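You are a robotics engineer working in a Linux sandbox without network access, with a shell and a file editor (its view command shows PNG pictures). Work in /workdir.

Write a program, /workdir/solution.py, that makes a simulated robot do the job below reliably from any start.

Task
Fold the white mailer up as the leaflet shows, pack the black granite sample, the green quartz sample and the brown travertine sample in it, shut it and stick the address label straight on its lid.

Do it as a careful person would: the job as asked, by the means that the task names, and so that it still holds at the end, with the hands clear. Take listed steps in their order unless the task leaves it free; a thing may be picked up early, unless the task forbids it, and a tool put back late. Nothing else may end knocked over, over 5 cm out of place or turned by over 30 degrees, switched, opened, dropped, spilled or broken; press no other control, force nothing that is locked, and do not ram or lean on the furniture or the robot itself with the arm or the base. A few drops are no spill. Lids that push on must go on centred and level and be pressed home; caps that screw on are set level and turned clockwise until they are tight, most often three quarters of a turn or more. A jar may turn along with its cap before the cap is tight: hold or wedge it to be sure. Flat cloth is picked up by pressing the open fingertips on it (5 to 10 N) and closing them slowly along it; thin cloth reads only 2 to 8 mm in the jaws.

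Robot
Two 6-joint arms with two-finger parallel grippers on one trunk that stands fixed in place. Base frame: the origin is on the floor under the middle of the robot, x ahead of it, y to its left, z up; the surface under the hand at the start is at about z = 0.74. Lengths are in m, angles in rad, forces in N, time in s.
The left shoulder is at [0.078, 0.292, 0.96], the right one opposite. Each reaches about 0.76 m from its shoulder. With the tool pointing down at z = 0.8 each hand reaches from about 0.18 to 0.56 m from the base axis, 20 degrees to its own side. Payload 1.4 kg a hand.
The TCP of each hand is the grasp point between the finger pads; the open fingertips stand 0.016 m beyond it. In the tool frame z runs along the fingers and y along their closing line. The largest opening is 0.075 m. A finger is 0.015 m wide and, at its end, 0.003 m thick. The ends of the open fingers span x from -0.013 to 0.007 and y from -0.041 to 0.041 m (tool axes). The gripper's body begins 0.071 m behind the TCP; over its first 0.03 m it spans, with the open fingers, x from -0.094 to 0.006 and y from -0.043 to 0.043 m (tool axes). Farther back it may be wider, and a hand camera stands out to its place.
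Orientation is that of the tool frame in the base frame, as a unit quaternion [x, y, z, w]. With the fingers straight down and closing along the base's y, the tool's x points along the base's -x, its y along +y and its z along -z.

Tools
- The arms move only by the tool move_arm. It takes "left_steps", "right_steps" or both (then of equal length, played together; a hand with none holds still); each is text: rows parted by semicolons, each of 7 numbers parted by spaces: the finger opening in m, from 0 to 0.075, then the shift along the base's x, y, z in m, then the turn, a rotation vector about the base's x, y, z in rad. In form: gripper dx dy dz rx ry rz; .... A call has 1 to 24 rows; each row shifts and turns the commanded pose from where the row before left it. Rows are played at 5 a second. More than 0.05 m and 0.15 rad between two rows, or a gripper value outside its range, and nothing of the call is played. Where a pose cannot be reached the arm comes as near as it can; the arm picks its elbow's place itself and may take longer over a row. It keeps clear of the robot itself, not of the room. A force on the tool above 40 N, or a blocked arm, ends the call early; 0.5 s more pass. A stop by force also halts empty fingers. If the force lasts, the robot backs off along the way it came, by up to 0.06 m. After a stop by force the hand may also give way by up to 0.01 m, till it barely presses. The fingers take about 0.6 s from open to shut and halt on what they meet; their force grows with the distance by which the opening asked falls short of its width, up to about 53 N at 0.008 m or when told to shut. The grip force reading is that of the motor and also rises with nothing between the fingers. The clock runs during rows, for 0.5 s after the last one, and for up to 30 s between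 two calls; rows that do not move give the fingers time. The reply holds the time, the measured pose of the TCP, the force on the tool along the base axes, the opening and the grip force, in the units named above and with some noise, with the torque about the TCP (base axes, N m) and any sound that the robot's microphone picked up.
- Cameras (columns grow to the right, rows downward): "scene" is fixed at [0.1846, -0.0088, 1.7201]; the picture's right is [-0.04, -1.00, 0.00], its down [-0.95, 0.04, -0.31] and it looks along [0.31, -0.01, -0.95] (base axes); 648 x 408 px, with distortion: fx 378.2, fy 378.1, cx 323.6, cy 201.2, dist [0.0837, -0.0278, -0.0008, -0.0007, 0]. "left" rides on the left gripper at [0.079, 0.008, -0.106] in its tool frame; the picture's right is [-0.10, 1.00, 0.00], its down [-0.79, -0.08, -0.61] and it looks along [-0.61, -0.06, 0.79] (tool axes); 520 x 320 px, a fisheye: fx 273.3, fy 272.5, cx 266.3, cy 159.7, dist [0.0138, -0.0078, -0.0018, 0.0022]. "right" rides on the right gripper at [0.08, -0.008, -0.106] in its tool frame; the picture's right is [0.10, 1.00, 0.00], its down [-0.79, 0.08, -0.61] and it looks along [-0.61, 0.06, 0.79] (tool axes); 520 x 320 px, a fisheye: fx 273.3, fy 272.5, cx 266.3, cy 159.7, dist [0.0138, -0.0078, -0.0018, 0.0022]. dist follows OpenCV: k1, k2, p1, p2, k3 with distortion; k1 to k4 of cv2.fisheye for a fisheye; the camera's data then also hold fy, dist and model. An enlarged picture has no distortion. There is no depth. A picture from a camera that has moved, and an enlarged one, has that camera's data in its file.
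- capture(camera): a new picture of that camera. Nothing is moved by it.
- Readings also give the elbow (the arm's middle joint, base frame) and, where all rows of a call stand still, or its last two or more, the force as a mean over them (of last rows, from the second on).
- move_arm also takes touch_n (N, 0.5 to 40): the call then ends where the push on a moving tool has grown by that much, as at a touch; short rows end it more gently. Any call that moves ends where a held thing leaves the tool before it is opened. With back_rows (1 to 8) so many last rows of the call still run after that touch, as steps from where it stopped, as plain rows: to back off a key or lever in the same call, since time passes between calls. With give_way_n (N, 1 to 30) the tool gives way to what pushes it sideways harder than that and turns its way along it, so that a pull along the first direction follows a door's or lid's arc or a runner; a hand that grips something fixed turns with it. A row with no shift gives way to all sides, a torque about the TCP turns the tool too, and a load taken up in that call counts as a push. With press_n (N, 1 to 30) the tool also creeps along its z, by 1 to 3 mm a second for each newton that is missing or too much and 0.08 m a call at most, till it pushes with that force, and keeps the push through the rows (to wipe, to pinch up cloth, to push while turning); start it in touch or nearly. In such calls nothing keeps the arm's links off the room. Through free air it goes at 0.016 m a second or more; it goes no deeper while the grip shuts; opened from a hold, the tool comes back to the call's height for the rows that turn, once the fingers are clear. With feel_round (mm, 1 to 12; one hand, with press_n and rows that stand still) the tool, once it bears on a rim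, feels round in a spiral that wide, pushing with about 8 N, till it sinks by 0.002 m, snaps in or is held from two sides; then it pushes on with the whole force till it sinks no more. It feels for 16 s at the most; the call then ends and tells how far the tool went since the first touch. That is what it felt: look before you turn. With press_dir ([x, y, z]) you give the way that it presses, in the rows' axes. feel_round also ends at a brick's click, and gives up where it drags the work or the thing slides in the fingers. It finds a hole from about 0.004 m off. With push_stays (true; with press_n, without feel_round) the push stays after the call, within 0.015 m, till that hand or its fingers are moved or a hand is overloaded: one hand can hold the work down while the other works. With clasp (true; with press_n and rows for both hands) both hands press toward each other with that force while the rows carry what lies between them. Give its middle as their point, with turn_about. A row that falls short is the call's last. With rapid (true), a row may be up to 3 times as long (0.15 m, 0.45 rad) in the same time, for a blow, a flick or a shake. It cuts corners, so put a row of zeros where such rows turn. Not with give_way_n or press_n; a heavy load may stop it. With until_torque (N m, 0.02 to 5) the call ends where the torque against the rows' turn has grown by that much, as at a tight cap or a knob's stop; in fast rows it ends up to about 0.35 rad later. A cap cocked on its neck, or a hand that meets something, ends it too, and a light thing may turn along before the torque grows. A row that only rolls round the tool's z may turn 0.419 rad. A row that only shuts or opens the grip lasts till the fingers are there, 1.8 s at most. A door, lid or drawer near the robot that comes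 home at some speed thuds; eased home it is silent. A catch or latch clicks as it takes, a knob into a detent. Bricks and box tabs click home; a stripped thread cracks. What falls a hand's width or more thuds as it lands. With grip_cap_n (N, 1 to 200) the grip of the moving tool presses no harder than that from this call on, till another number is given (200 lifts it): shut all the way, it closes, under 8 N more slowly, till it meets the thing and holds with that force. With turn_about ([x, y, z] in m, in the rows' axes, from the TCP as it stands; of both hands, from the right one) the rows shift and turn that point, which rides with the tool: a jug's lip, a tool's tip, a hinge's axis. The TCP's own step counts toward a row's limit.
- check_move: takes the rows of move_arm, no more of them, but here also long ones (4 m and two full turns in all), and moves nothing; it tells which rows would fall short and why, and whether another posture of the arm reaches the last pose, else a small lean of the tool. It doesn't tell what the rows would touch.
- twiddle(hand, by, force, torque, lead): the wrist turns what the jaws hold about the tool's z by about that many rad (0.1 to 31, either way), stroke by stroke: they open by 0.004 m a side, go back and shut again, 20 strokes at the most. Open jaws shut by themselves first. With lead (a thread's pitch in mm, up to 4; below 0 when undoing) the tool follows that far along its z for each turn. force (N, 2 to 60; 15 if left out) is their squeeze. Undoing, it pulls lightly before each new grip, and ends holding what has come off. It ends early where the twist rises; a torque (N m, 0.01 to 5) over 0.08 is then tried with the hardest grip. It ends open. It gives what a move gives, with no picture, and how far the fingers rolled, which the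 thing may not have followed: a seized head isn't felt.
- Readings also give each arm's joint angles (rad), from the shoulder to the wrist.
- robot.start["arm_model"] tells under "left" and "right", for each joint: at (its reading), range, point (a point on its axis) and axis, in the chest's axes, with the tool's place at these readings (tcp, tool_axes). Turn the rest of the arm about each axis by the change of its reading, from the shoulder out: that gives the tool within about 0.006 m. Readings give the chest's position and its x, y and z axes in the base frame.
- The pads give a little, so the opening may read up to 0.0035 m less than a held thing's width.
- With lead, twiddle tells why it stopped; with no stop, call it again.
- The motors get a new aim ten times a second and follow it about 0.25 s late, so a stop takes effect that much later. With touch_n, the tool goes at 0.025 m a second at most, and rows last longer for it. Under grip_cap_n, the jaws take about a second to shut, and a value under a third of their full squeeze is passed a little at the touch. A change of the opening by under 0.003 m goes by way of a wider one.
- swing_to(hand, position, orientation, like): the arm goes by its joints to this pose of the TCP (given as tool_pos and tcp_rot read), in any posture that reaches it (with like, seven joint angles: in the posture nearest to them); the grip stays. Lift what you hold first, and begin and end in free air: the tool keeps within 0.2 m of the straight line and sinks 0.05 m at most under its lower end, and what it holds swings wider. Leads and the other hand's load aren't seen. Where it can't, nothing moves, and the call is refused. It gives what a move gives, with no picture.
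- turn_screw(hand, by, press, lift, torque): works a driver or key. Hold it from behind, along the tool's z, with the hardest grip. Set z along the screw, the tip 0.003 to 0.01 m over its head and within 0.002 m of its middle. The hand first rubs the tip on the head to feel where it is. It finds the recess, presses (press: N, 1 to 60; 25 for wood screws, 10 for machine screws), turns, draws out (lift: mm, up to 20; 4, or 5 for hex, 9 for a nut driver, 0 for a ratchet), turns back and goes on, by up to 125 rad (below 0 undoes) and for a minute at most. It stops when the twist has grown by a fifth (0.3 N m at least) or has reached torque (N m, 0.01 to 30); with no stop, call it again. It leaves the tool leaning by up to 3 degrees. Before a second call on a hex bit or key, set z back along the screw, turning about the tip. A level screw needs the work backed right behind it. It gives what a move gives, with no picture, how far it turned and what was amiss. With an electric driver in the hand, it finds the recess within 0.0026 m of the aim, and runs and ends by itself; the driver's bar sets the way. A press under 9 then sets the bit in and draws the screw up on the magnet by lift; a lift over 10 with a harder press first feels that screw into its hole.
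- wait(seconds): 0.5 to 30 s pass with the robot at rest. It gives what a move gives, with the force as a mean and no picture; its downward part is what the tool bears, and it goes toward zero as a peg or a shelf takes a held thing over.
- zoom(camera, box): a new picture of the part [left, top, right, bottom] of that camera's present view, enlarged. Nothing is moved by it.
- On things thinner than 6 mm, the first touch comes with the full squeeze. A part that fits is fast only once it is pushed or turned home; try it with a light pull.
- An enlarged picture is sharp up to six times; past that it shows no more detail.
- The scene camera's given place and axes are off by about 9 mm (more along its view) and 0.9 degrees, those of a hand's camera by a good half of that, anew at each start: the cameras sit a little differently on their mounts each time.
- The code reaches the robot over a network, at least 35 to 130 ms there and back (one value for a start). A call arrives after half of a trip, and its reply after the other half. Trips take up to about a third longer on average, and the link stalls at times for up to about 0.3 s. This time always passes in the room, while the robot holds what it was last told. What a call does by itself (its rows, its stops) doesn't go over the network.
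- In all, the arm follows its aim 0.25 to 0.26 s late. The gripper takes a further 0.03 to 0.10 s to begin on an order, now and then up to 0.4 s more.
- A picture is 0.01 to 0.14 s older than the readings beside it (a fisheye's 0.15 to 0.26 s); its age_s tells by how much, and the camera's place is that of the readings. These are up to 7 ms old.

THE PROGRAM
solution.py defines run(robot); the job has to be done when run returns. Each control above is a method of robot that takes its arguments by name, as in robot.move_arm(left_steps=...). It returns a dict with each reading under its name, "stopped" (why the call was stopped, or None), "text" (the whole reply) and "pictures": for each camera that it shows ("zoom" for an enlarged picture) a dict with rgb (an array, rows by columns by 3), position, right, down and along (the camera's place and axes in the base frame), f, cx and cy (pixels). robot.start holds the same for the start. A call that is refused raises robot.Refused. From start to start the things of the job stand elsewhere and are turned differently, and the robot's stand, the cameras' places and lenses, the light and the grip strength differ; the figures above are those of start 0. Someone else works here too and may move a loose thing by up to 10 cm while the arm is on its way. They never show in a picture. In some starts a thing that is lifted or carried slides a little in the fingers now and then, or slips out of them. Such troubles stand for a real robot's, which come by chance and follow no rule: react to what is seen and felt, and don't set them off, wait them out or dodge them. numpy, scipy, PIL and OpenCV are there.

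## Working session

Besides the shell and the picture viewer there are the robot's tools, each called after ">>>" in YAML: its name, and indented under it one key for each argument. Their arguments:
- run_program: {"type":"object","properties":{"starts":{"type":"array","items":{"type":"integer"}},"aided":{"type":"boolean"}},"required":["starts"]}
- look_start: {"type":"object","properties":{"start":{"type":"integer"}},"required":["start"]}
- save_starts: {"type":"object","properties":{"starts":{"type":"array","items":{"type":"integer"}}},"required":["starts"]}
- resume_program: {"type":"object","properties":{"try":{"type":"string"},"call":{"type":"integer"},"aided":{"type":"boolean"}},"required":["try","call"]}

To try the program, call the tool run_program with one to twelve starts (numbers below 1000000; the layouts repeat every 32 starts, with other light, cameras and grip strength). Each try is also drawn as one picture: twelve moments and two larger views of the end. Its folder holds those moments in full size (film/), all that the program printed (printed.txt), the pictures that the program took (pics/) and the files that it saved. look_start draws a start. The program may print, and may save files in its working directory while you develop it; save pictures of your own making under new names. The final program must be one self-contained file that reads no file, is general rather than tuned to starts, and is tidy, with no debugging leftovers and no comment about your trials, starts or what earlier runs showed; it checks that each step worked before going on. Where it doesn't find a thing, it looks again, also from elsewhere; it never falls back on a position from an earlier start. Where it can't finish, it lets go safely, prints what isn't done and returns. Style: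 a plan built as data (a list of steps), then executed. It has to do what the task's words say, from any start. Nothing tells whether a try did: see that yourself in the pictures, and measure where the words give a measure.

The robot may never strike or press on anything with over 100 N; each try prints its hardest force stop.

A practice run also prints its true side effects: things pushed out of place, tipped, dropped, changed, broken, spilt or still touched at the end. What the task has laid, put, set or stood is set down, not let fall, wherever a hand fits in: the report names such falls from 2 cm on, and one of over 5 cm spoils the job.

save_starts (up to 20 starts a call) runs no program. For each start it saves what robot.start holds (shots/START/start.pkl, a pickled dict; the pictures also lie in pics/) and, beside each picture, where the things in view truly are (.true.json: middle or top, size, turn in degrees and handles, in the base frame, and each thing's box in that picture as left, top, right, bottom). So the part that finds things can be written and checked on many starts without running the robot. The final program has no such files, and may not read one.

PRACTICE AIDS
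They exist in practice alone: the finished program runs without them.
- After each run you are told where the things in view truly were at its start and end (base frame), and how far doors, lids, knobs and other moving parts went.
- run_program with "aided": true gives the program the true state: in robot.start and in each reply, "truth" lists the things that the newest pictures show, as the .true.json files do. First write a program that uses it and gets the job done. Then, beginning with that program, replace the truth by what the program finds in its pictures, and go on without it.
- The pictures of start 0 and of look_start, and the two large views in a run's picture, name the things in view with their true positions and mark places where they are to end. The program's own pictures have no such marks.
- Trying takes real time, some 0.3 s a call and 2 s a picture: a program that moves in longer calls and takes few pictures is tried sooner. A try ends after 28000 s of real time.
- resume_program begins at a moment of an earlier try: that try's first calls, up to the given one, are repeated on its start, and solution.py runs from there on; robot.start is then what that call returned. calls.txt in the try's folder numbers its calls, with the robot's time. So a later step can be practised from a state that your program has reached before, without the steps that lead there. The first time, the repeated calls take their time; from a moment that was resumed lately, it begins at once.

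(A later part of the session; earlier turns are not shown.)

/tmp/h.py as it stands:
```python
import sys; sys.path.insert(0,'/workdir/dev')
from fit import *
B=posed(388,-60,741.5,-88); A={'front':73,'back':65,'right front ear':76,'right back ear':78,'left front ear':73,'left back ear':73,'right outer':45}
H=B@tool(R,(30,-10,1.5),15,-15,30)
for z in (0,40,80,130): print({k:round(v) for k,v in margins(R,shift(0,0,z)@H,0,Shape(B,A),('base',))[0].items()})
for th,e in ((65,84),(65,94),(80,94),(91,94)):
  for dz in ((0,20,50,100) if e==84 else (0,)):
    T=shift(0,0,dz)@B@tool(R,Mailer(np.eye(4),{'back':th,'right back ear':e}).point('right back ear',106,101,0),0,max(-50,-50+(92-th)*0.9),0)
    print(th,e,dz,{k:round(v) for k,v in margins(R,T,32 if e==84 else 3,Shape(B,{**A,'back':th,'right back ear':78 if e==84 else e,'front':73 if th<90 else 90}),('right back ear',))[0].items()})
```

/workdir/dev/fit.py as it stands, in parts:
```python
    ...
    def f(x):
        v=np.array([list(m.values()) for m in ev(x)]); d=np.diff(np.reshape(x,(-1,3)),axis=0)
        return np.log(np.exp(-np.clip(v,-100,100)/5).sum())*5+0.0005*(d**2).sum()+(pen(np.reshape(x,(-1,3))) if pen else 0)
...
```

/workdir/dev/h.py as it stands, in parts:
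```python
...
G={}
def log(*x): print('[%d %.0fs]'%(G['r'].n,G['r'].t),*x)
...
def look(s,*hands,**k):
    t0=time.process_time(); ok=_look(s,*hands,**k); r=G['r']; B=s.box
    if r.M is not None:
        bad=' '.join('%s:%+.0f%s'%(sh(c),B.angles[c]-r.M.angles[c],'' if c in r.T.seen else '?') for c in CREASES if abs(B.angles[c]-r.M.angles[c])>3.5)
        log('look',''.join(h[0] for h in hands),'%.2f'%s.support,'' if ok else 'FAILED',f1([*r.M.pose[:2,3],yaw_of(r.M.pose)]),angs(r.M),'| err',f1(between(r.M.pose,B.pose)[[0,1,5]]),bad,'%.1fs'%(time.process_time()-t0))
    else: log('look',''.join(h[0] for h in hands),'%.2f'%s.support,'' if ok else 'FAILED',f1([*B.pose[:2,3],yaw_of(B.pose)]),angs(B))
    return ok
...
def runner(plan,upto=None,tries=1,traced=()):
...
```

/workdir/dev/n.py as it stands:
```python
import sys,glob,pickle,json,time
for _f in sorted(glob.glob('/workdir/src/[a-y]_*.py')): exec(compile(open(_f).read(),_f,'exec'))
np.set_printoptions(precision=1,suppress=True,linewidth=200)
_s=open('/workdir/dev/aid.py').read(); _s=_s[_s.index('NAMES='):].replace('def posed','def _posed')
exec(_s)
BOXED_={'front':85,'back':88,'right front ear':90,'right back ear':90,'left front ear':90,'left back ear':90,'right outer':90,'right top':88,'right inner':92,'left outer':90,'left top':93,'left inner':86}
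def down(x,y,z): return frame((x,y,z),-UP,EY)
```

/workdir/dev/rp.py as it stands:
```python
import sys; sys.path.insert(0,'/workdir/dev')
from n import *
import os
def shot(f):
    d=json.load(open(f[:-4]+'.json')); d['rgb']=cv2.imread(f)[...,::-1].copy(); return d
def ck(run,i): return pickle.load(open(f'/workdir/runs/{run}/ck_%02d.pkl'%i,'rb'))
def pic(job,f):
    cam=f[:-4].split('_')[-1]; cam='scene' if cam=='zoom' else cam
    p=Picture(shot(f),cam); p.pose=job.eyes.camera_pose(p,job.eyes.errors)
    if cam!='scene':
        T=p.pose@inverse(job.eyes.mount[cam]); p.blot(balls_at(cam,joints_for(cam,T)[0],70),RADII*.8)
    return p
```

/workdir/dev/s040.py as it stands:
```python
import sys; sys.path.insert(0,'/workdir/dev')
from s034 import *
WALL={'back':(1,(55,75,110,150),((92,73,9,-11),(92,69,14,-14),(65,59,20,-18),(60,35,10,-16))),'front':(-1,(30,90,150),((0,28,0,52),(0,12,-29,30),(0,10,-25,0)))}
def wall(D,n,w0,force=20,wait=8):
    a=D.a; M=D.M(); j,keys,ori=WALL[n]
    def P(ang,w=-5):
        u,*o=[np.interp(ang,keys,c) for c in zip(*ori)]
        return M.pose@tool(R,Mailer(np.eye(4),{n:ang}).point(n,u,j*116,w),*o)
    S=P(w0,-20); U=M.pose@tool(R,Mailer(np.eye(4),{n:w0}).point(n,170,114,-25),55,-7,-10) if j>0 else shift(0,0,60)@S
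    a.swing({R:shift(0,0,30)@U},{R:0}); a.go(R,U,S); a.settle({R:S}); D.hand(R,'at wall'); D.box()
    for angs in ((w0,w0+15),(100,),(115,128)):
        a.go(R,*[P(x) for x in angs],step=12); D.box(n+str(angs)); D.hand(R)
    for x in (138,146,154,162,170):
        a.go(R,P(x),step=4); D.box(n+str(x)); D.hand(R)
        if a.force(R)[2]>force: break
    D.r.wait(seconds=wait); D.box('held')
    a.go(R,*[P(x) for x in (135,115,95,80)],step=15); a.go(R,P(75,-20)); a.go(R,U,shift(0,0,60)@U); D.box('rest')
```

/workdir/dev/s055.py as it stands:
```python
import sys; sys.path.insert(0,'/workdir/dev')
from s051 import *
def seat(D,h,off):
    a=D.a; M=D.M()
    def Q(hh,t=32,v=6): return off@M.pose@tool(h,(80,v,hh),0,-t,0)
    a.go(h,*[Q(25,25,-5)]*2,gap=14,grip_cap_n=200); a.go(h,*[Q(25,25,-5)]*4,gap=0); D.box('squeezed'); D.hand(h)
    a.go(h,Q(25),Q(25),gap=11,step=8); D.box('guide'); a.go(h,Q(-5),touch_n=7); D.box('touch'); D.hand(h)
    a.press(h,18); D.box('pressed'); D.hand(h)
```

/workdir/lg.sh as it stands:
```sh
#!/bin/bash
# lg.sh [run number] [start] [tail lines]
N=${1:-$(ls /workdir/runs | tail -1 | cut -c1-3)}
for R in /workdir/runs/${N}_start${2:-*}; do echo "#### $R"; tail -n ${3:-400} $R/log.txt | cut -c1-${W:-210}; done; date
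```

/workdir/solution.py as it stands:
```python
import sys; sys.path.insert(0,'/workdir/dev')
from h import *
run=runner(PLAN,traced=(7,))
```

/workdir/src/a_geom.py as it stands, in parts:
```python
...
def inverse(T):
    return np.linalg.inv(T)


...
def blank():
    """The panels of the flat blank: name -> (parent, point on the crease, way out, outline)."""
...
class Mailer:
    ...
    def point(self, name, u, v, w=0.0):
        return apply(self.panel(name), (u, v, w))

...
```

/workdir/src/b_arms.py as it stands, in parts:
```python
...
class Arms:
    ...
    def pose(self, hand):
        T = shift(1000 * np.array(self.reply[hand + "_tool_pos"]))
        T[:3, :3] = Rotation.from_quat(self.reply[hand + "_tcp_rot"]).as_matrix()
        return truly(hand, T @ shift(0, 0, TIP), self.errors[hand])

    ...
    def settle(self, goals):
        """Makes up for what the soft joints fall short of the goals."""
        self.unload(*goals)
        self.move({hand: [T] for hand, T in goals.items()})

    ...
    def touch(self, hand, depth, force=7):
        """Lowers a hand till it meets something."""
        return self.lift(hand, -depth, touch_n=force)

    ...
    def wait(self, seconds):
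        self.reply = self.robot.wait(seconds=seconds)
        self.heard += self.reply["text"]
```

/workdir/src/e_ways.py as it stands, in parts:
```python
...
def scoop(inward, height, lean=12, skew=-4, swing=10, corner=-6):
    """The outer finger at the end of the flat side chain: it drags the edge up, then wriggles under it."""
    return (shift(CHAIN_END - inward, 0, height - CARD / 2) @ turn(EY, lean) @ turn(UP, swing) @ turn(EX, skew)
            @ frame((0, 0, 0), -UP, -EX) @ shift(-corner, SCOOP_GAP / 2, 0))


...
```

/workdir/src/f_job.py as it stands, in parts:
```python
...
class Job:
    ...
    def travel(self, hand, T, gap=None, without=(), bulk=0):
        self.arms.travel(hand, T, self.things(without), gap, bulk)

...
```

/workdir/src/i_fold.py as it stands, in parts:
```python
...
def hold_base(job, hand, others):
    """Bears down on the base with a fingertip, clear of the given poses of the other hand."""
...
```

```bash
cd /workdir && for s in 12 14 9; do echo "## $s"; awk '/== 5/,0' runs/088_start$s/log.txt | cut -c1-170 | grep -v ' T  (' | tail -32; done
```

```text
## 12
[64 89s] stone green left True (489 261) err(-1 1 -1)
[77 107s] ck 6
[77 107s] == 6 slide the blank into reach
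[82 112s] look lr 0.86  (388 -75 -77)  | err (-2 -1 -0)  0.4s
[96 129s] look lr 0.92  (404 -81 -76)  | err (-1 -2 -0)  0.4s
[101 132s] look lr 0.91  (404 -81 -76)  | err (-1 -2 -0)  0.4s
[115 148s] look lr 0.93  (405 -81 -76)  | err (-1 -3 -0)  0.4s
[120 151s] look lr 0.91  (405 -81 -76)  | err (-1 -3 -0)  0.4s
[134 167s] look lr 0.92  (405 -82 -76)  | err (-0 -3 -0)  0.4s
[135 169s] ck 7
[135 169s] == 7 fold the front and the back wall up
[136 172s]     R (410 -100 814) d (1 -1 1 -0 -0 -0) F (-3 -1 -0) g0.0
[138 172s] look r 0.89  (405 -82 -76)  | err (-0 -2 -0)  0.2s
[139 173s]     R (408 -99 813) d (0 0 0 -0 -0 -0) F (1 0 1) g0.0
[140 174s]     R (407 -99 756) d (-1 0 1 -0 -0 -0) F (1 -1 2) g0.0
[141 175s]     R (409 -99 755) d (1 -0 -0 0 0 0) F (-1 -1 1) g0.0
[142 176s]     R (407 -98 745) d (0 0 0 0 -0 0) F (2 0 1) g0.0
[143 178s]     R (406 -97 742) d (-1 0 -3 1 1 -0) F (-5 -8 20) g0.0
[144 180s]     L (340 130 807) d (1 0 0 0 -0 -0) F (-3 1 1) g60.5
[146 180s] look l 0.87  (405 -81 -76)  | err (-0 -3 -0)  0.3s
[147 181s]     L (340 130 806) d (-0 0 0 0 -0 -0) F (-0 0 1) g60.5
[148 182s]     L (340 130 758) d (0 -0 0 0 0 -0) F (1 -0 1) g60.5
[149 183s]     L (339 130 758) d (-1 -0 -0 0 0 0) F (0 -1 2) g60.5
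[150 184s]     L (339 129 745) d (0 0 0 -0 0 -0) F (2 -0 3) g60.2
[151 187s]     L (344 110 771) d (-5 16 -4 4 1 -0) F (-0 4 -0) g60.8
[153 197s]     L (367 91 783) d (-0 -0 -0 -0 0 -0) F (-1 1 2) g60.5
[154 198s]     L (359 100 766) d (1 0 -0 -0 0 0) F (-0 0 1) g25.4
[155 200s]     L (359 100 766) d (0 0 -0 -0 0 0) F (-0 -0 -0) g0.0
[155 200s] TROUBLE Trouble('the left hand has missed the side of the blank') ['fold_ends:166', 'take_up:95', 'grip:280']
[155 200s]     L (359 100 766) d (0 0 -0 -0 0 0) F (-0 -0 -0) g0.0
[155 200s]     R (407 -97 743) d (0 1 0 0 0 0) F (-4 -7 19) g0.0

## 14
[60 77s] == 5 move samples out of the way
[61 77s] stone black scene True (370 163) err(-5 -3 0)
[63 80s] stone black left True (363 166) err(-12 -0 0)
[76 98s] ck 6
[76 98s] == 6 slide the blank into reach
[77 99s] ck 7
[77 99s] == 7 fold the front and the back wall up
[78 102s]     L (459 -15 813) d (1 0 0 -0 -0 0) F (-5 2 0) g0.0
[80 102s] look l 0.96  (465 -46 -112)  | err (-10 -1 -1)  0.2s
[81 103s]     L (458 -16 813) d (-0 -1 1 0 0 -0) F (3 -1 -1) g0.0
[82 104s]     L (458 -16 756) d (0 -1 1 0 0 -0) F (-0 -1 2) g0.0
[83 105s]     L (458 -16 755) d (0 -1 -0 0 0 -0) F (1 1 1) g0.0
[84 106s]     L (460 -17 745) d (0 0 0 -0 0 -0) F (-0 1 1) g0.0
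[85 108s]     L (466 -26 741) d (7 -9 -4 -3 -1 -1) F (-5 6 19) g0.0
[86 111s]     R (357 -249 807) d (-1 -1 1 -0 -0 0) F (-2 0 0) g60.1
[88 111s] look r 0.94  (475 -58 -113)  | err (-9 -0 -1)  0.2s
[89 112s]     R (368 -258 805) d (1 1 -1 0 -0 -0) F (-2 1 0) g60.1
[90 113s]     R (368 -258 758) d (1 1 -0 -0 0 -0) F (-0 0 1) g60.1
[91 114s]     R (367 -259 758) d (0 1 -0 -0 0 -0) F (0 0 1) g60.1
[92 115s]     R (367 -259 745) d (0 0 0 0 -0 -0) F (2 0 2) g60.1
[93 118s]     R (373 -240 771) d (-8 -15 -4 -4 1 1) F (-2 -5 -1) g60.4
[95 127s]     R (400 -225 783) d (0 0 -0 0 -0 0) F (2 -2 -1) g60.1
[96 128s]     R (390 -232 766) d (0 1 -0 0 -0 0) F (-0 0 0) g25.1
[97 130s]     R (390 -233 765) d (-0 0 -1 0 -0 0) F (-0 -0 0) g0.0
[97 130s] TROUBLE Trouble('the right hand has missed the side of the blank') ['fold_ends:166', 'take_up:95', 'grip:280']
[97 130s]     L (469 -28 741) d (2 -2 0 -1 -0 -0) F (-5 6 19) g0.0
[97 130s]     R (390 -233 765) d (-0 0 -1 0 -0 0) F (-0 -0 0) g0.0

## 9
[122 145s] look lr 0.93  (415 35 -107)  | err (-3 -0 -0)  0.4s
[136 161s] look lr 0.92  (415 35 -106)  | err (-4 -1 -0)  0.4s
[141 164s] look lr 0.93  (415 35 -106)  | err (-4 -1 -0)  0.4s
[155 180s] look lr 0.92  (415 35 -106)  | err (-4 -1 -0)  0.4s
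[160 182s] look lr 0.93  (415 35 -106)  | err (-4 -1 -0)  0.4s
[174 199s] look lr 0.93  (415 35 -106)  | err (-4 -1 -0)  0.4s
[179 201s] look lr 0.93  (415 35 -106)  | err (-4 -1 -0)  0.4s
[193 218s] look lr 0.92  (415 35 -106)  | err (-4 -1 -0)  0.4s
[194 220s] ck 7
[194 220s] == 7 fold the front and the back wall up
[195 221s]     R (339 -177 855) d (1 1 -1 -0 -0 0) F (2 1 1) g0.0
[196 224s]     L (420 68 813) d (-0 1 0 0 -0 0) F (2 -0 1) g0.0
[198 224s] look l 0.91  (415 35 -106)  | err (-4 -2 -0)  0.3s
[199 225s]     L (420 67 814) d (0 -0 1 0 -0 -0) F (-4 2 -0) g0.0
[200 226s]     L (420 66 757) d (0 -1 2 0 -0 -0) F (2 -1 -0) g0.0
[201 227s]     L (420 68 754) d (-1 1 -1 0 0 0) F (-2 1 1) g0.0
[202 228s]     L (420 68 745) d (0 0 0 0 -0 -0) F (0 0 4) g0.0
[203 230s]     L (420 67 742) d (-1 -0 -3 -0 0 -0) F (-8 6 21) g0.0
[204 231s]     R (337 -178 808) d (-1 0 2 0 -0 0) F (1 0 1) g60.0
[206 231s] look r 0.88  (415 35 -106)  | err (-4 -2 -0)  0.3s
[207 233s]     R (339 -178 805) d (1 0 -1 0 -0 0) F (-0 -1 1) g60.0
[208 234s]     R (340 -178 757) d (1 1 -2 0 -0 0) F (0 -0 1) g60.0
[209 234s]     R (338 -179 757) d (-1 -1 -1 -0 0 -0) F (1 -0 0) g60.0
[210 236s]     R (338 -178 745) d (0 0 0 0 -0 -0) F (1 0 2) g59.8
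[211 239s]     R (345 -159 773) d (-4 -16 -2 -4 1 1) F (-0 -4 -0) g60.3
[213 248s]     R (368 -142 785) d (1 -1 1 -0 0 0) F (-1 -1 1) g60.0
[214 250s]     R (359 -150 767) d (0 -1 0 -1 0 -0) F (-1 0 2) g25.0
[215 251s]     R (359 -150 767) d (0 -1 0 -0 -0 0) F (1 -0 0) g0.0
[215 251s] TROUBLE Trouble('the right hand has missed the side of the blank') ['fold_ends:166', 'take_up:95', 'grip:280']
[215 251s]     L (420 67 743) d (0 -1 1 -0 0 -0) F (-5 4 18) g0.0
[215 251s]     R (359 -150 767) d (0 -1 0 -0 -0 0) F (1 -0 0) g0.0
```

```bash
cd /workdir && cat dev/s025.py | head -70; grep -n "scoop\|under" dev/s027.py dev/s040.py dev/s056.py dev/s047.py | head -20; grep ' T  (' runs/088_start12/log.txt | tail -8 | cut -c1-150
```

```text
import sys; sys.path.insert(0,'/workdir/dev')
from aid import *
def down(x,y,z): return frame((x,y,z),-UP,EY)
def first(D,M):
    a=D.a
    a.swing({L:down(300,330,930),R:down(330,-230,930)},{R:0})
    H=M.pose@frame((35,0,1.5),(-0.35,0,-1),-EX)
    a.swing({R:shift(0,0,50)@H}); a.go(R,shift(0,0,15)@H); a.go(R,shift(0,0,-15)@H,touch_n=7); a.press(R,20); D.hand(R,'hold')
    g=60
    def P(s,h,lean,skew,yaw,cx=-6):
        return M.pose@shift(-237.3+s,0,h-1.5)@turn(EY,-lean)@turn(UP,-yaw)@turn(EX,skew)@frame((0,0,0),-UP,EX*-1)@shift(-cx,-g/2,0)
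    print(P(0,0,0,0,0))
    a.swing({L:P(-14,60,12,-4,10)},{L:g}); a.unload(L); a.go(L,P(-14,15,12,-4,10)); a.go(L,P(-14,-15,12,-4,10),touch_n=6)
    z0=(a.pose(L)-P(-14,0,12,-4,10))[2,3]; print('z0',z0)
    S=shift(0,0,z0)
    a.go(L,*[S@P(*x) for x in [(20,-1,12,-4,10),(23,30,12,-4,10)]],step=6); D.box('lift')
    a.go(L,*[S@P(*x) for x in [(23,30,12,30,10),(23,30,12,30,-10),(23,30,25,0,-10,6),(23,30,45,0,0,6)]],step=14); D.box('walk')
    a.go(L,S@P(45,28,45,0,0,6),step=10); D.box('in')
    def G(o,t): return M.bent({'left outer':o,'left top':t,'left inner':t}).grip('left inner',-194,0,0,FL)
    FL=1 if (M.grip('left inner',0,0,0,1)[:3,0]@a.pose(L)[:3,0])>0 else -1; print('flip',FL)
    a.go(L,G(22,13)@shift(0,-FL*-15,0) if False else G(22,13),gap=25,step=10); D.box('pre'); a.jaws(L,0); D.box('grip'); D.inhand(L,'left inner'); D.hand(L)
    a.go(L,*[G(o,t) for o,t in ((15,25),(8,37),(3,48),(2,58))],step=20); D.box('curl'); D.hand(L); D.inhand(L,'left inner')
    a.go(L,*[G(o,t) for o,t in ((3,45),(3,33),(3,23))],step=20); D.box('back')
    a.go(R,shift(0,0,60)@a.aim[R]); a.swing({R:down(300,-330,950)}); D.box('free')
    return FL
def run(robot):
    D=Dev(robot); a=D.a; M=D.M(); D.box()
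    FL=first(D,M)
    C=M.bent({'left outer':-4,'left top':14,'left inner':14})
    def at(T): return C.at(T).grip('left inner',-194,0,0,FL)
    a.go(L,at(shift(0,0,120)@M.pose),step=20); D.box('up'); D.hand(L); D.inhand(L,'left inner')
    for T in (posed(420,-40,900,-80),posed(420,-40,920,-80,-20),posed(420,-40,900,-80,40)):
        print(joints_for(L,at(T)))
        a.swing({L:at(T)}); D.box('pose'); D.hand(L); D.inhand(L,'left inner'); robot.capture(camera='scene')
    robot.wait(seconds=10)
    a.swing({L:at(shift(0,0,100)@M.pose)}); a.go(L,at(M.pose)); D.box('down'); D.inhand(L,'left inner')
[148 182s]   T  (405 -81 742) (-76 0 0) 
[149 183s]   T  (405 -81 742) (-76 0 0) 
[150 184s]   T  (405 -81 742) (-76 0 0) 
[151 187s]   T  (405 -81 742) (-75 0 0) LO=4 LT=7 LI=6
[153 197s]   T  (405 -81 742) (-76 0 0) 
[154 198s]   T  (405 -81 742) (-76 0 0) 
[155 200s]   T  (405 -81 742) (-76 0 0) 
[155 200s]   T  (405 -81 742) (-76 0 0) 
```

```bash
cd /workdir && sed -n 1,32p dev/s027.py; grep -n -B1 -A12 "def raise" dev/s0*.py | head -50; cat dev/geo.py | head -40
```

```text
import sys; sys.path.insert(0,'/workdir/dev')
from fast import *
def down(x,y,z): return frame((x,y,z),-UP,EY)
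def first(D,M):
    a=D.a
    a.swing({L:down(300,330,930),R:down(330,-230,930)},{R:0})
    H=M.pose@frame((35,0,1.5),(-0.35,0,-1),-EX)
    a.swing({R:shift(0,0,50)@H}); a.go(R,shift(0,0,15)@H); a.go(R,shift(0,0,-15)@H,touch_n=7); a.press(R,20)
    g=60
    def P(s,h,lean,skew,yaw,cx=-6):
        return M.pose@shift(-237.3+s,0,h-1.5)@turn(EY,-lean)@turn(UP,-yaw)@turn(EX,skew)@frame((0,0,0),-UP,EX*-1)@shift(-cx,-g/2,0)
    a.swing({L:P(-14,60,12,-4,10)},{L:g}); a.unload(L); a.go(L,P(-14,15,12,-4,10)); a.go(L,P(-14,-15,12,-4,10),touch_n=6)
    z0=(a.pose(L)-P(-14,0,12,-4,10))[2,3]; S=shift(0,0,z0)
    a.go(L,*[S@P(*x) for x in [(20,-1,12,-4,10),(23,30,12,-4,10)]],step=6); D.box('lift')
    a.go(L,*[S@P(*x) for x in [(23,30,12,30,10),(23,30,12,30,-10),(23,30,25,0,-10,6),(23,28,45,0,0,6),(25,26,64,0,0,6),(45,18,64,0,0,6)]],step=14); D.box('walk')
    a.go(L,M.bent({'left outer':8,'left top':9,'left inner':9}).grip('left inner',-194,0,0,-1),gap=25,step=10); a.jaws(L,0); D.box('grip'); D.inhand(L,'left inner')
    a.go(R,shift(0,0,80)@a.aim[R]); a.swing({R:down(300,-330,950)},{R:60})
def carried(T,A): return Mailer(T,droop(T,A))
def GL(M): return M.grip('left inner',-194,0,0,-1)
def front(D,M):
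    a=D.a
    a.go(L,shift(0,0,170)@a.aim[L],step=20); D.box('up')
    P0=np.array((428,-3,960,-40,-18,32.)); P1=np.array((439,-32,958,-77,59,25.))
    def at(t,ang): return carried(fposed(*(P0+(P1-P0)*t)),{'front':ang})
    def GR(m): return m.grip('front',50,-96,90,-1)
    m=at(0,0); a.swing({L:GL(m),R:GR(m)@shift(0,0,-70)}); a.settle({L:GL(m)}); D.box('P0'); print(m.angles); D.r.capture(camera='scene'); D.r.capture(camera='right')
    print('err of R grip',f1((inverse(GR(m))@GR(D.M()))[:3,3]))
    a.go(R,GR(m)); a.jaws(R,0); D.box('gripped'); D.inhand(R,'front')
    for ts in ((.1,.2,.3),(.4,.5,.6),(.7,.8,.9,1)):
        ms=[at(t,135*t) for t in ts]; a.move({L:[GL(m) for m in ms],R:[GR(m) for m in ms]},step=20); D.box('tw'); D.hand(L); D.hand(R)
    D.r.capture(camera='scene')
    ms=[at(t,135*t) for t in (.9,.8,.7,.63)]; a.move({L:[GL(m) for m in ms],R:[GR(m) for m in ms]},step=20); D.box('back')
dev/s034.py-4-def sided(h,T): return T if h==R else mir(T)
dev/s034.py:5:def raise_side(D,h):
dev/s034.py-6-    a=D.a; M=D.M(); g=60
dev/s034.py-7-    def P(s,hh,lean,skew,yaw,cx=-6):
dev/s034.py-8-        return M.pose@sided(h,mir(shift(-237.3+s,0,hh-1.5)@turn(EY,-lean)@turn(UP,-yaw)@turn(EX,skew)@frame((0,0,0),-UP,-EX)@shift(-cx,-g/2,0)))
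dev/s034.py-9-    a.swing({h:P(-14,110,12,-4,10)},{h:g}); a.go(h,P(-14,15,12,-4,10)); a.settle({h:P(-14,15,12,-4,10)}); o=(a.aim[h]-P(-14,15,12,-4,10))[:3,3]; a.go(h,shift(0,0,-30)@a.aim[h],touch_n=6)
dev/s034.py-10-    z0=(a.pose(h)-P(-14,0,12,-4,10))[2,3]; S=shift(o[0],o[1],z0); print('z0',z0,o)
dev/s034.py-11-    a.go(h,*[S@P(*x) for x in [(20,-1,12,-4,10),(23,30,12,-4,10)]],step=6); D.box('lift')
dev/s034.py-12-    a.go(h,*[S@P(*x) for x in [(23,30,12,30,10),(23,30,12,30,-10),(23,30,25,0,-10,6),(23,30,45,0,0,6),(35,35,50,0,0,6)]],step=14); D.box('walk')
dev/s034.py-13-    def Q(phi,lean,r=118): return M.pose@sided(h,tool(R,(83+r*np.cos(np.radians(phi))+3,0,r*np.sin(np.radians(phi))),lean,0,0)@shift(0,g/2,0))
dev/s034.py-14-    for phi,lean in ((30,50),(45,45),(60,40),(75,30),(90,20),(102,10)):
dev/s034.py-15-        a.go(h,Q(phi,lean),step=15); D.box('phi %d'%phi)
dev/s034.py-16-    D.r.wait(seconds=6); a.go(h,Q(80,25),Q(60,40),Q(45,45),step=15); a.go(h,a.aim[h]@shift(0,0,-60)); D.box('raised')
dev/s034.py-17-def roll_side(D,h,v=-5):
--
dev/s056.py-11-    T,G=zip(*[P(x) for x in (150,135,120,105,90,70)]); a.go(h,*[off@t for t in T],gap=[max(28,g) for g in G],step=8); a.go(h,shift(0,0,60)@a.aim[h]); D.box('ears rest')
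dev/s056.py:12:def raise_side(D,h,top=102):
dev/s056.py-13-    a=D.a; M=D.M(); g=60
dev/s056.py-14-    def P(s,hh,lean,skew,yaw,cx=-6):
dev/s056.py-15-        return M.pose@sided(h,mir(shift(-237.3+s,0,hh-1.5)@turn(EY,-lean)@turn(UP,-yaw)@turn(EX,skew)@frame((0,0,0),-UP,-EX)@shift(-cx,-g/2,0)))
dev/s056.py-16-    a.swing({h:P(-14,110,12,-4,10)},{h:g}); a.go(h,P(-14,15,12,-4,10)); a.settle({h:P(-14,15,12,-4,10)}); o=(a.aim[h]-P(-14,15,12,-4,10))[:3,3]; a.go(h,shift(0,0,-30)@a.aim[h],touch_n=6)
dev/s056.py-17-    z0=(a.pose(h)-P(-14,0,12,-4,10))[2,3]; S=shift(o[0],o[1],z0); print('z0',z0,o)
dev/s056.py-18-    a.go(h,*[S@P(*x) for x in [(20,-1,12,-4,10),(23,30,12,-4,10)]],step=6); D.box('lift')
dev/s056.py-19-    a.go(h,*[S@P(*x) for x in [(23,30,12,30,10),(23,30,12,30,-10),(23,30,25,0,-10,6),(23,30,45,0,0,6),(35,35,50,0,0,6)]],step=14); D.box('walk')
dev/s056.py-20-    def Q(phi,lean,r=118): return M.pose@sided(h,tool(R,(83+r*np.cos(np.radians(phi))+3,0,r*np.sin(np.radians(phi))),lean,-min(25,phi/3),0)@shift(0,g/2,0))
dev/s056.py-21-    for phi,lean in ((30,50),(45,45),(60,40),(75,30),(90,20),(102,10)):
dev/s056.py-22-        if phi<=top: a.go(h,Q(phi,lean),step=15); D.box('phi %d'%phi)
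dev/s056.py-23-    D.r.wait(seconds=4); a.go(h,Q(80,25),Q(60,40),Q(45,45),step=15); a.go(h,a.aim[h]@shift(0,0,-60)); D.box('raised')
dev/s056.py-24-def loose(D,h,v=-5):
from kin import *
PROF=np.array([[0,-6,2.5],[10,-17,5],[20,-27,7],[35,-42,13],[50,-62,21],[58,-88,25],[70,-94,28]],float)
def finger_pts(step=5):
    out=[]
    for d in np.arange(0,70.1,step):
        xb=np.interp(d,PROF[:,0],PROF[:,1]); t=np.interp(d,PROF[:,0],PROF[:,2])
        for x in np.linspace(xb,6,max(2,int((6-xb)/step/1.5)+1)):
            out+= [[x,0,16-d],[x,t,16-d]]
    return np.array(out)
def boxpts(x,y,z,step=12):
    a=[np.linspace(*r,max(2,int(abs(r[1]-r[0])/step)+1)) for r in (x,y,z)]
    P=np.stack(np.meshgrid(*a),-1).reshape(-1,3)
    m=np.zeros(len(P),bool)
    for i,r in enumerate((x,y,z)): m|=np.isclose(P[:,i],r[0])|np.isclose(P[:,i],r[1])
    return P[m]
def cyl(c,ax,r,l0,l1,step=15):
    ax=unit(ax); u=unit(np.cross(ax,[0.3,0.5,0.81])); v=np.cross(ax,u); n=max(6,int(2*np.pi*r/step)); t=np.arange(n)*2*np.pi/n
    return np.concatenate([np.array(c)+l*ax+r*(np.cos(t)[:,None]*u+np.sin(t)[:,None]*v) for l in np.linspace(l0,l1,max(2,int(abs(l1-l0)/step)+1))])
FP=finger_pts()
BODY=np.vstack([boxpts((-94,6),(-45,45),(-80,-54)),cyl([-44,0,0],[0,0,1],31,-200,-80),boxpts((-94,-70),(-16,16),(-110,-80))])
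def hand_pts(g,h='right',parts=False):
    f1=FP+[0,g*500,0]; f2=f1*[1,-1,1]
    s=-1 if h=='right' else 1
    cam=np.vstack([boxpts((-14,80),(s*8-5,s*8+5),(-124,-114)),boxpts((72,100),(s*8-13,s*8+13),(-128,-102))])
    if parts: return dict(f1=f1/1000,f2=f2/1000,body=BODY/1000,cam=cam/1000)
    return np.vstack([f1,f2,BODY,cam])/1000
def arm_caps(k,q):
    p,R,P,A=k.fk(q)
    j5=P[4]-A[4]*((P[4]-P[3])@A[4])
    return [(P[1],P[2],0.04),(P[2],P[3],0.04),(P[3]-A[3]*0.02,P[3]+A[3]*0.02,0.033),(P[3],j5,0.035),(j5,P[4]+(P[4]-j5)*0.7,0.033)]
from scipy.spatial import cKDTree
def all_pts(k,h,p,R,g,q=None):
    q,e=k.ik(p,R,[0.3,0.5,1.2,0.5,1.57,0] if q is None else q,it=80)
    H=p+hand_pts(g,h)@R.T
    A=np.vstack([cyl(a,b-a,r,0,np.linalg.norm(b-a),0.02) for a,b,r in arm_caps(k,q)[1:]])
    return q,e,H,A
def check(k,h,p,R,g=0,other=None):
    q,e,H,A=all_pts(k,h,p,R,g); P=np.vstack([H,A])
    m=np.min(np.minimum(q-k.lim[:,0],k.lim[:,1]-q))
    ch=np.linalg.norm(np.maximum(0,P[:,[0,2]]-[0.155,0.86]),axis=1).min()
```

```bash
cd /workdir
cat > dev/x1.py <<'E'
from h import *
def edge(job,h):
    M=G['r'].M; P=job.arms.pose(h); e=M.point(h+' inner',SIDE[h]*CHAIN_END,0); return e[2]-TABLE-1.5
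def trial(job,h,name,ups,unders,step=14,level=None):
    a=job.arms
    job.travel(h,job.on(h,scoop(-14,60)),SCOOP_GAP); job.look(h)
    b=job.on(h,up(0,ups[0])); a.go(h,up(12,b)); a.settle({h:up(12,b)}); a.touch(h,20,6); lv=(a.pose(h)-b)[2,3]
    out=[]
    for T,st in [(T,6) for T in ups[1:]]+[(T,step) for T in unders]:
        a.go(h,up(lv,job.on(h,T)),step=st); a.wait(.5); d=inverse(job.box.pose)[:3,:3]@(a.pose(h)-a.aim[h])[:3,3]
        out.append('%.0f(%.0f,%.0f,%.0f)'%(edge(job,h),d[0]*SIDE[h],d[1],d[2]))
        if len(out)>2 and edge(job,h)<3: break
    log(name,'lv %.1f'%lv,*out)
    a.go(h,job.on(h,scoop(-14,60)),step=20)
def ex(job):
    h=job.carrier; hold_base(job,OTHER[h],SCOOP_UP+SCOOP_UNDER); s=scoop
    def U(i=20,j=23,H=30,**k): return [s(-14,0,**k),s(i,-1,**k),s(j,H,**k)]
    trial(job,h,'base',U(),[s(23,30,12,13,10)]+SCOOP_UNDER)
    trial(job,h,'deep',U(28,31),[s(31,30,12,13,10),s(31,30,12,30,10),s(31,30,12,30,-10),s(31,30,25,0,-10,6),s(31,29,45,0,0,6)])
    trial(job,h,'light',U(14,17),[s(17,30,12,13,10),s(17,30,12,30,10),s(17,30,12,30,-10),s(17,30,25,0,-10,6),s(17,29,45,0,0,6)])
    trial(job,h,'lean6',U(lean=6),[s(23,30,6,13,10),s(23,30,8,30,10),s(23,30,8,30,-10),s(23,30,25,0,-10,6),s(23,29,45,0,0,6)])
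    trial(job,h,'lean0',U(lean=0),[s(23,30,0,13,10),s(23,30,0,30,10),s(23,30,0,30,-10),s(23,30,15,0,-10,6),s(23,29,45,0,0,6)])
    trial(job,h,'lean20',U(lean=20),[s(23,30,20,13,10),s(23,30,20,30,10),s(23,30,20,30,-10),s(23,30,25,0,-10,6),s(23,29,45,0,0,6)])
    trial(job,h,'swing20',U(swing=20),[s(23,30,12,13,20),s(23,30,12,30,20),s(23,30,12,30,-20),s(23,30,25,0,-20,6),s(23,29,45,0,0,6)])
    trial(job,h,'low',U(20,21,16),[s(21,16,12,13,10),s(21,16,12,30,10),s(21,16,12,30,-10),s(21,16,25,0,-10,6),s(21,16,45,0,0,6)])
    trial(job,h,'skew-10',U(skew=-10),[s(23,30,12,13,10)]+SCOOP_UNDER)
run=runner(PLAN[:7]+[('x',ex)])
E
printf "import sys; sys.path.insert(0,'/workdir/dev')\nfrom x1 import *\n" > solution.py
```

```text
(no output)
```

>>> resume_program:
  try: "088_start14"
  call: 77
  aided: true

```text
start 14: the program ran to its end; ended at 317 s after 176 calls; force stops 0; side effects: sample box is still touched; picture: runs/089_start14/film.png
truly, at the start (base frame, m): white mailer middle [0.465, -0.046, 0.741], turned -112.0 degrees; black granite sample middle [0.375, 0.166, 0.748], turned 99.0 degrees; white mailer inside top [0.469, -0.047, 0.743], turned -112.0 degrees; green quartz sample middle [0.505, 0.262, 0.748], turned -99.0 degrees; brown travertine sample middle [0.616, 0.197, 0.748], turned -110.0 degrees; address label middle [0.617, -0.303, 0.8], turned -103.0 degrees; white mailer right wall top middle [0.403, -0.196, 0.741], turned to 0.0 degrees (shut 90.0, open 0.0); white mailer right outer wall middle [0.419, -0.158, 0.741], turned to -0.0 degrees (shut 90.0, open 0.0); white mailer right front ear middle [0.342, -0.108, 0.741], turned to -0.0 degrees (shut 90.0, open 0.0); white mailer right inner wall middle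 [0.388, -0.233, 0.741], turned to 0.0 degrees (shut 90.0, open 0.0); white mailer right back ear middle [0.509, -0.176, 0.741], turned to 0.0 degrees (shut 90.0, open 0.0); white mailer front wall middle [0.381, -0.011, 0.741], turned to -0.0 degrees (shut 90.0, open 0.0); white mailer back wall middle [0.55, -0.081, 0.741], turned to -0.0 degrees (shut 90.0, open 0.0); white mailer right lid wing middle [0.594, -0.207, 0.741], turned to 0.0 degrees (shut 90.0, open 0.0); white mailer left front ear middle [0.421, 0.085, 0.741], turned to -0.0 degrees (shut 90.0, open 0.0); white mailer lid middle [0.633, -0.115, 0.741], turned to -0.0 degrees (shut 90.0, open 0.0)
truly, at the end (base frame, m): white mailer middle [0.486, -0.056, 0.741], turned -111.0 degrees; black granite sample middle [0.371, 0.244, 0.748], turned 80.0 degrees; white mailer inside top [0.49, -0.058, 0.743], turned -111.0 degrees; green quartz sample middle [0.505, 0.262, 0.748], turned -99.0 degrees; brown travertine sample middle [0.616, 0.197, 0.748], turned -110.0 degrees; address label middle [0.617, -0.303, 0.8], turned -103.0 degrees; white mailer right inner wall middle [0.415, -0.245, 0.742], turned to -0.0 degrees (shut 90.0, open 0.0); white mailer front wall middle [0.401, -0.024, 0.742], turned to 0.1 degrees (shut 90.0, open 0.0); white mailer left outer wall middle [0.529, 0.057, 0.742], turned to 0.0 degrees (shut 90.0, open 0.0); white mailer back wall middle [0.572, -0.089, 0.742], turned to 0.0 degrees (shut 90.0, open 0.0); white mailer right wall top middle [0.429, -0.208, 0.742], turned to -0.2 degrees (shut 90.0, open 0.0); white mailer left front ear middle [0.438, 0.073, 0.742], turned to 0.0 degrees (shut 90.0, open 0.0); white mailer left back ear middle [0.607, 0.009,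 0.742], turned to 0.0 degrees (shut 90.0, open 0.0); white mailer left wall top middle [0.543, 0.095, 0.742], turned to -0.0 degrees (shut 90.0, open 0.0); white mailer right outer wall middle [0.443, -0.17, 0.742], turned to 0.3 degrees (shut 90.0, open 0.0); white mailer right front ear middle [0.365, -0.122, 0.742], turned to 0.2 degrees (shut 90.0, open 0.0)
truly, parts that move: white mailer right wall top turns from 90 (shut) to 0 (open) degrees: 0 at the start, -0.2 to 11 on the way, -0.2 at the end; white mailer right outer wall turns from 90 (shut) to 0 (open) degrees: -0 at the start, -0 to 10.5 on the way, 0.3 at the end; white mailer right front ear turns from 90 (shut) to 0 (open) degrees: -0 at the start, -0 to 0.2 on the way, 0.2 at the end; white mailer right inner wall turns from 90 (shut) to 0 (open) degrees: 0 at the start, 0 to 11 on the way, -0 at the end; white mailer right back ear turns from 90 (shut) to 0 (open) degrees: 0 at the start, 0 to 0 on the way, 0 at the end; white mailer front wall turns from 90 (shut) to 0 (open) degrees: -0 at the start, -0 to 0.1 on the way, 0.1 at the end; white mailer back wall turns from 90 (shut) to 0 (open) degrees: -0 at the start, -0 to -0 on the way, 0 at the end; white mailer right lid wing turns from 90 (shut) to 0 (open) degrees: 0 at the start, 0 to 0 on the way, 0 at the end
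```

```bash
cd /workdir && ./lg.sh | grep -v look
```

```text
#### /workdir/runs/089_start14
resume (np.float64(0.0007999999999999674), '/workdir/runs/088_start14/ck_07.pkl')
[77 99s] == 7 x
[99 125s] base lv -1.4 0(17,-1,-2) 28(17,-0,-4) 27(17,0,-5) 1(-0,-0,-1)
[120 152s] deep lv -0.9 0(23,-0,-3) 29(22,0,-5) 28(22,1,-5) 25(23,2,-8) 28(25,1,-5) 50(7,-3,-4) 46(2,1,-3)
[141 178s] light lv -1.7 1(11,-1,-1) 29(11,-0,-3) 29(11,0,-3) 28(11,1,-4) 31(13,-0,-3) 38(5,-3,-3) 36(2,0,-2)
[162 205s] lean6 lv -1.6 2(16,-0,-0) 30(16,-0,-2) 30(16,1,-2) 28(16,1,-4) 31(18,1,-2) 41(8,-3,-3) 41(2,0,-2)
[175 220s] lean0 lv 0.9 -0(4,-1,1) -0(2,2,-2) -0(1,-1,-1)
[188 234s] lean20 lv -0.5 -0(15,-1,-2) 27(14,-1,-4) -0(0,-0,-0)
[209 261s] swing20 lv -0.9 -0(16,-0,-1) 28(15,0,-3) 28(14,0,-3) 25(15,1,-5) 31(18,-1,-2) 40(8,-4,-2) 40(3,-1,-1)
[230 288s] low lv -0.9 1(16,-1,-2) 15(16,-1,-4) 15(16,-0,-4) 13(17,1,-6) 16(19,-0,-4) 24(10,-4,-4) 28(3,0,-2)
[251 314s] skew-10 lv -0.6 1(15,-1,-2) 30(14,-1,-3) 30(14,0,-4) 29(14,1,-5) 32(16,0,-3) 43(6,-3,-2) 40(2,-1,-2)
[253 317s] ck 8
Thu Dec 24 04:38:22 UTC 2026
```

```bash
cd /workdir && cat > dev/x1.py <<'E'
from h import *
def edge(job,h):
    M=G['r'].M; e=M.point(h+' inner',SIDE[h]*CHAIN_END,0); return e[2]-TABLE-1.5
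def trial(job,h,name,rows,dz=0):
    a=job.arms
    job.travel(h,job.on(h,scoop(-14,60)),SCOOP_GAP); job.look(h)
    P=[job.on(h,scoop(*r)) for r in rows]
    b=P[0]; a.go(h,up(12,b)); a.settle({h:up(12,b)}); a.touch(h,20,6); lv=(a.pose(h)-b)[2,3]
    out=[]
    for Ts,st in (([up(dz,P[1]),P[2]],6),(P[3:5],14),(P[5:],14)):
        a.go(h,*up(lv,Ts),step=st); d=inverse(job.box.pose)[:3,:3]@(a.pose(h)-a.aim[h])[:3,3]; a.wait(.5)
        out.append('%.0f(%.0f)'%(edge(job,h),d[0]*SIDE[h]))
        if edge(job,h)<3: break
    log(name,'lv %.1f'%lv,*out)
    a.go(h,job.on(h,scoop(-14,60)),step=20)
def ex(job):
    h=job.carrier; hold_base(job,OTHER[h],SCOOP_UP+SCOOP_UNDER); rng=np.random.default_rng(int(G['r'].t))
    for k in range(14):
        l,s,w=np.array([6,-11,16])+(dl:=rng.uniform(-3.5,3.5,3)); i=19+(di:=rng.uniform(-4,4)); ds,dw=dl[1:]; dz=rng.choice([-1,-3])
        trial(job,h,'%s %.0f %d'%(dl,di,dz),[(-14,0,l,s,w),(i,0,l,s,w),(i+3,26,l,s,w),(i+3,26,l+1,30+ds,w),(i+3,26,l+1,30+ds,-14+dw),(i+3,28,25,ds,-12+dw,6),(23,29,45,0,0,6)],dz)
run=runner(PLAN[:7]+[('x',ex)])
E
```

```text
(no output)
```

>>> resume_program:
  try: "088_start12"
  call: 135
  aided: true

```text
start 12: the program ran to its end; ended at 488 s after 191 calls; force stops 0; side effects: sample box is still touched; picture: runs/090_start12/film.png
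truly, at the start (base frame, m): white mailer middle [0.388, -0.075, 0.741], turned -77.0 degrees; black granite sample middle [0.343, 0.238, 0.748], turned 100.0 degrees; white mailer inside top [0.392, -0.074, 0.743], turned -77.0 degrees; green quartz sample middle [0.49, 0.26, 0.748], turned -29.0 degrees; brown travertine sample middle [0.6, 0.201, 0.748], turned 55.0 degrees; address label middle [0.621, -0.328, 0.8], turned -96.0 degrees; white mailer front wall middle [0.299, -0.095, 0.741], turned to -0.0 degrees (shut 90.0, open 0.0); white mailer left inner wall middle [0.342, 0.122, 0.741], turned to 0.0 degrees (shut 90.0, open 0.0); white mailer left wall top middle [0.351, 0.083, 0.741], turned to 0.0 degrees (shut 90.0, open 0.0); white mailer right front ear middle [0.323, -0.197, 0.741], turned to -0.0 degrees (shut 90.0, open 0.0); white mailer left front ear middle [0.277, 0.006, 0.741], turned to -0.0 degrees (shut 90.0, open 0.0); white mailer left outer wall middle [0.361, 0.043, 0.741], turned to -0.0 degrees (shut 90.0, open 0.0); white mailer right outer wall middle [0.415, -0.193, 0.741], turned to -0.0 degrees (shut 90.0, open 0.0); white mailer left back ear middle [0.452, 0.047, 0.741], turned to 0.0 degrees (shut 90.0, open 0.0); white mailer back wall middle [0.477, -0.054, 0.741], turned to -0.0 degrees (shut 90.0, open 0.0); white mailer right wall top middle [0.424, -0.233, 0.741], turned to 0.0 degrees (shut 90.0, open 0.0)
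truly, at the end (base frame, m): white mailer middle [0.41, -0.076, 0.741], turned -76.0 degrees; black granite sample middle [0.343, 0.238, 0.748], turned 100.0 degrees; white mailer inside top [0.413, -0.075, 0.743], turned -76.0 degrees; green quartz sample middle [0.539, 0.261, 0.748], turned -94.0 degrees; brown travertine sample middle [0.6, 0.201, 0.748], turned 55.0 degrees; address label middle [0.621, -0.328, 0.8], turned -96.0 degrees; white mailer left inner wall middle [0.361, 0.12, 0.742], turned to 0.1 degrees (shut 90.0, open 0.0); white mailer front wall middle [0.321, -0.098, 0.742], turned to 0.0 degrees (shut 90.0, open 0.0); white mailer back wall middle [0.499, -0.054, 0.741], turned to 0.0 degrees (shut 90.0, open 0.0); white mailer right outer wall middle [0.438, -0.193, 0.742], turned to 0.0 degrees (shut 90.0, open 0.0); white mailer left wall top middle [0.371, 0.081, 0.742], turned to 0.2 degrees (shut 90.0, open 0.0); white mailer right front ear middle [0.347, -0.198, 0.742], turned to 0.0 degrees (shut 90.0, open 0.0); white mailer right back ear middle [0.522, -0.155, 0.742], turned to 0.0 degrees (shut 90.0, open 0.0); white mailer left outer wall middle [0.381, 0.042, 0.742], turned to 0.1 degrees (shut 90.0, open 0.0); white mailer right wall top middle [0.448, -0.233, 0.742], turned to -0.0 degrees (shut 90.0, open 0.0); white mailer left front ear middle [0.297, 0.004, 0.742], turned to 0.0 degrees (shut 90.0, open 0.0)
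truly, parts that move: white mailer front wall turns from 90 (shut) to 0 (open) degrees: -0 at the start, -0 to 0.1 on the way, 0 at the end; white mailer left inner wall turns from 90 (shut) to 0 (open) degrees: 0 at the start, 0 to 9.5 on the way, 0.1 at the end; white mailer left wall top turns from 90 (shut) to 0 (open) degrees: 0 at the start, -0.2 to 9.7 on the way, 0.2 at the end; white mailer right front ear turns from 90 (shut) to 0 (open) degrees: -0 at the start, -0 to -0 on the way, 0 at the end; white mailer left front ear turns from 90 (shut) to 0 (open) degrees: -0 at the start, -0 to -0 on the way, 0 at the end; white mailer left outer wall turns from 90 (shut) to 0 (open) degrees: -0 at the start, -0 to 9.7 on the way, 0.1 at the end; white mailer right outer wall turns from 90 (shut) to 0 (open) degrees: -0 at the start, -0 to -0 on the way, 0 at the end; white mailer left back ear turns from 90 (shut) to 0 (open) degrees: 0 at the start, 0 to 0 on the way, 0 at the end
```

```bash
cd /workdir && ./lg.sh | grep -v look
```

```text
#### /workdir/runs/090_start12
resume (np.float64(0.0008000000000000229), '/workdir/runs/088_start12/ck_07.pkl')
[135 169s] == 7 x
[155 199s] [ 1.8 -3.2 -3.5] 2 -1 lv -0.5 26(18) 27(21) 41(3)
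[168 221s] [0.7 2.1 1.7] -3 -1 lv -1.2 26(14) 28(16) 40(4)
[181 243s] [-1.8  1.7  2.9] -2 -3 lv -1.1 27(15) 27(17) 40(4)
[194 264s] [-0.6 -0.3  1.6] 1 -3 lv -1.5 27(17) 30(19) 41(4)
[207 286s] [-1.1  3.  -0.1] 3 -3 lv -1.5 27(19) 28(23) 36(6)
[220 308s] [-0.1 -2.3 -2.9] 1 -3 lv -0.7 26(17) 29(20) 40(2)
[233 330s] [2.2 2.  2.2] -1 -3 lv -1.5 27(16) 28(18) 41(3)
[246 352s] [-2.6 -1.9  1.3] 2 -1 lv -1.1 27(18) 29(20) 40(3)
[259 375s] [-0.1  1.9  1.6] 4 -1 lv -1.5 28(20) 30(21) 41(3)
[272 396s] [-1.9 -1.4 -0.3] 0 -1 lv -0.9 27(17) 30(19) 42(2)
[285 418s] [-0.8  2.9  1.2] -0 -3 lv -1.6 27(16) 28(19) 40(3)
[298 440s] [-1.2 -2.2 -0.6] -2 -1 lv -0.7 27(15) 29(17) 40(5)
[311 462s] [-2.7 -3.  -1.7] 3 -3 lv -0.9 27(19) 30(21) 40(3)
[324 484s] [-1.8 -2.4  1.5] -3 -1 lv -0.9 27(15) 29(16) 40(4)
[326 488s] ck 8
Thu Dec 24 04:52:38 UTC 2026
```

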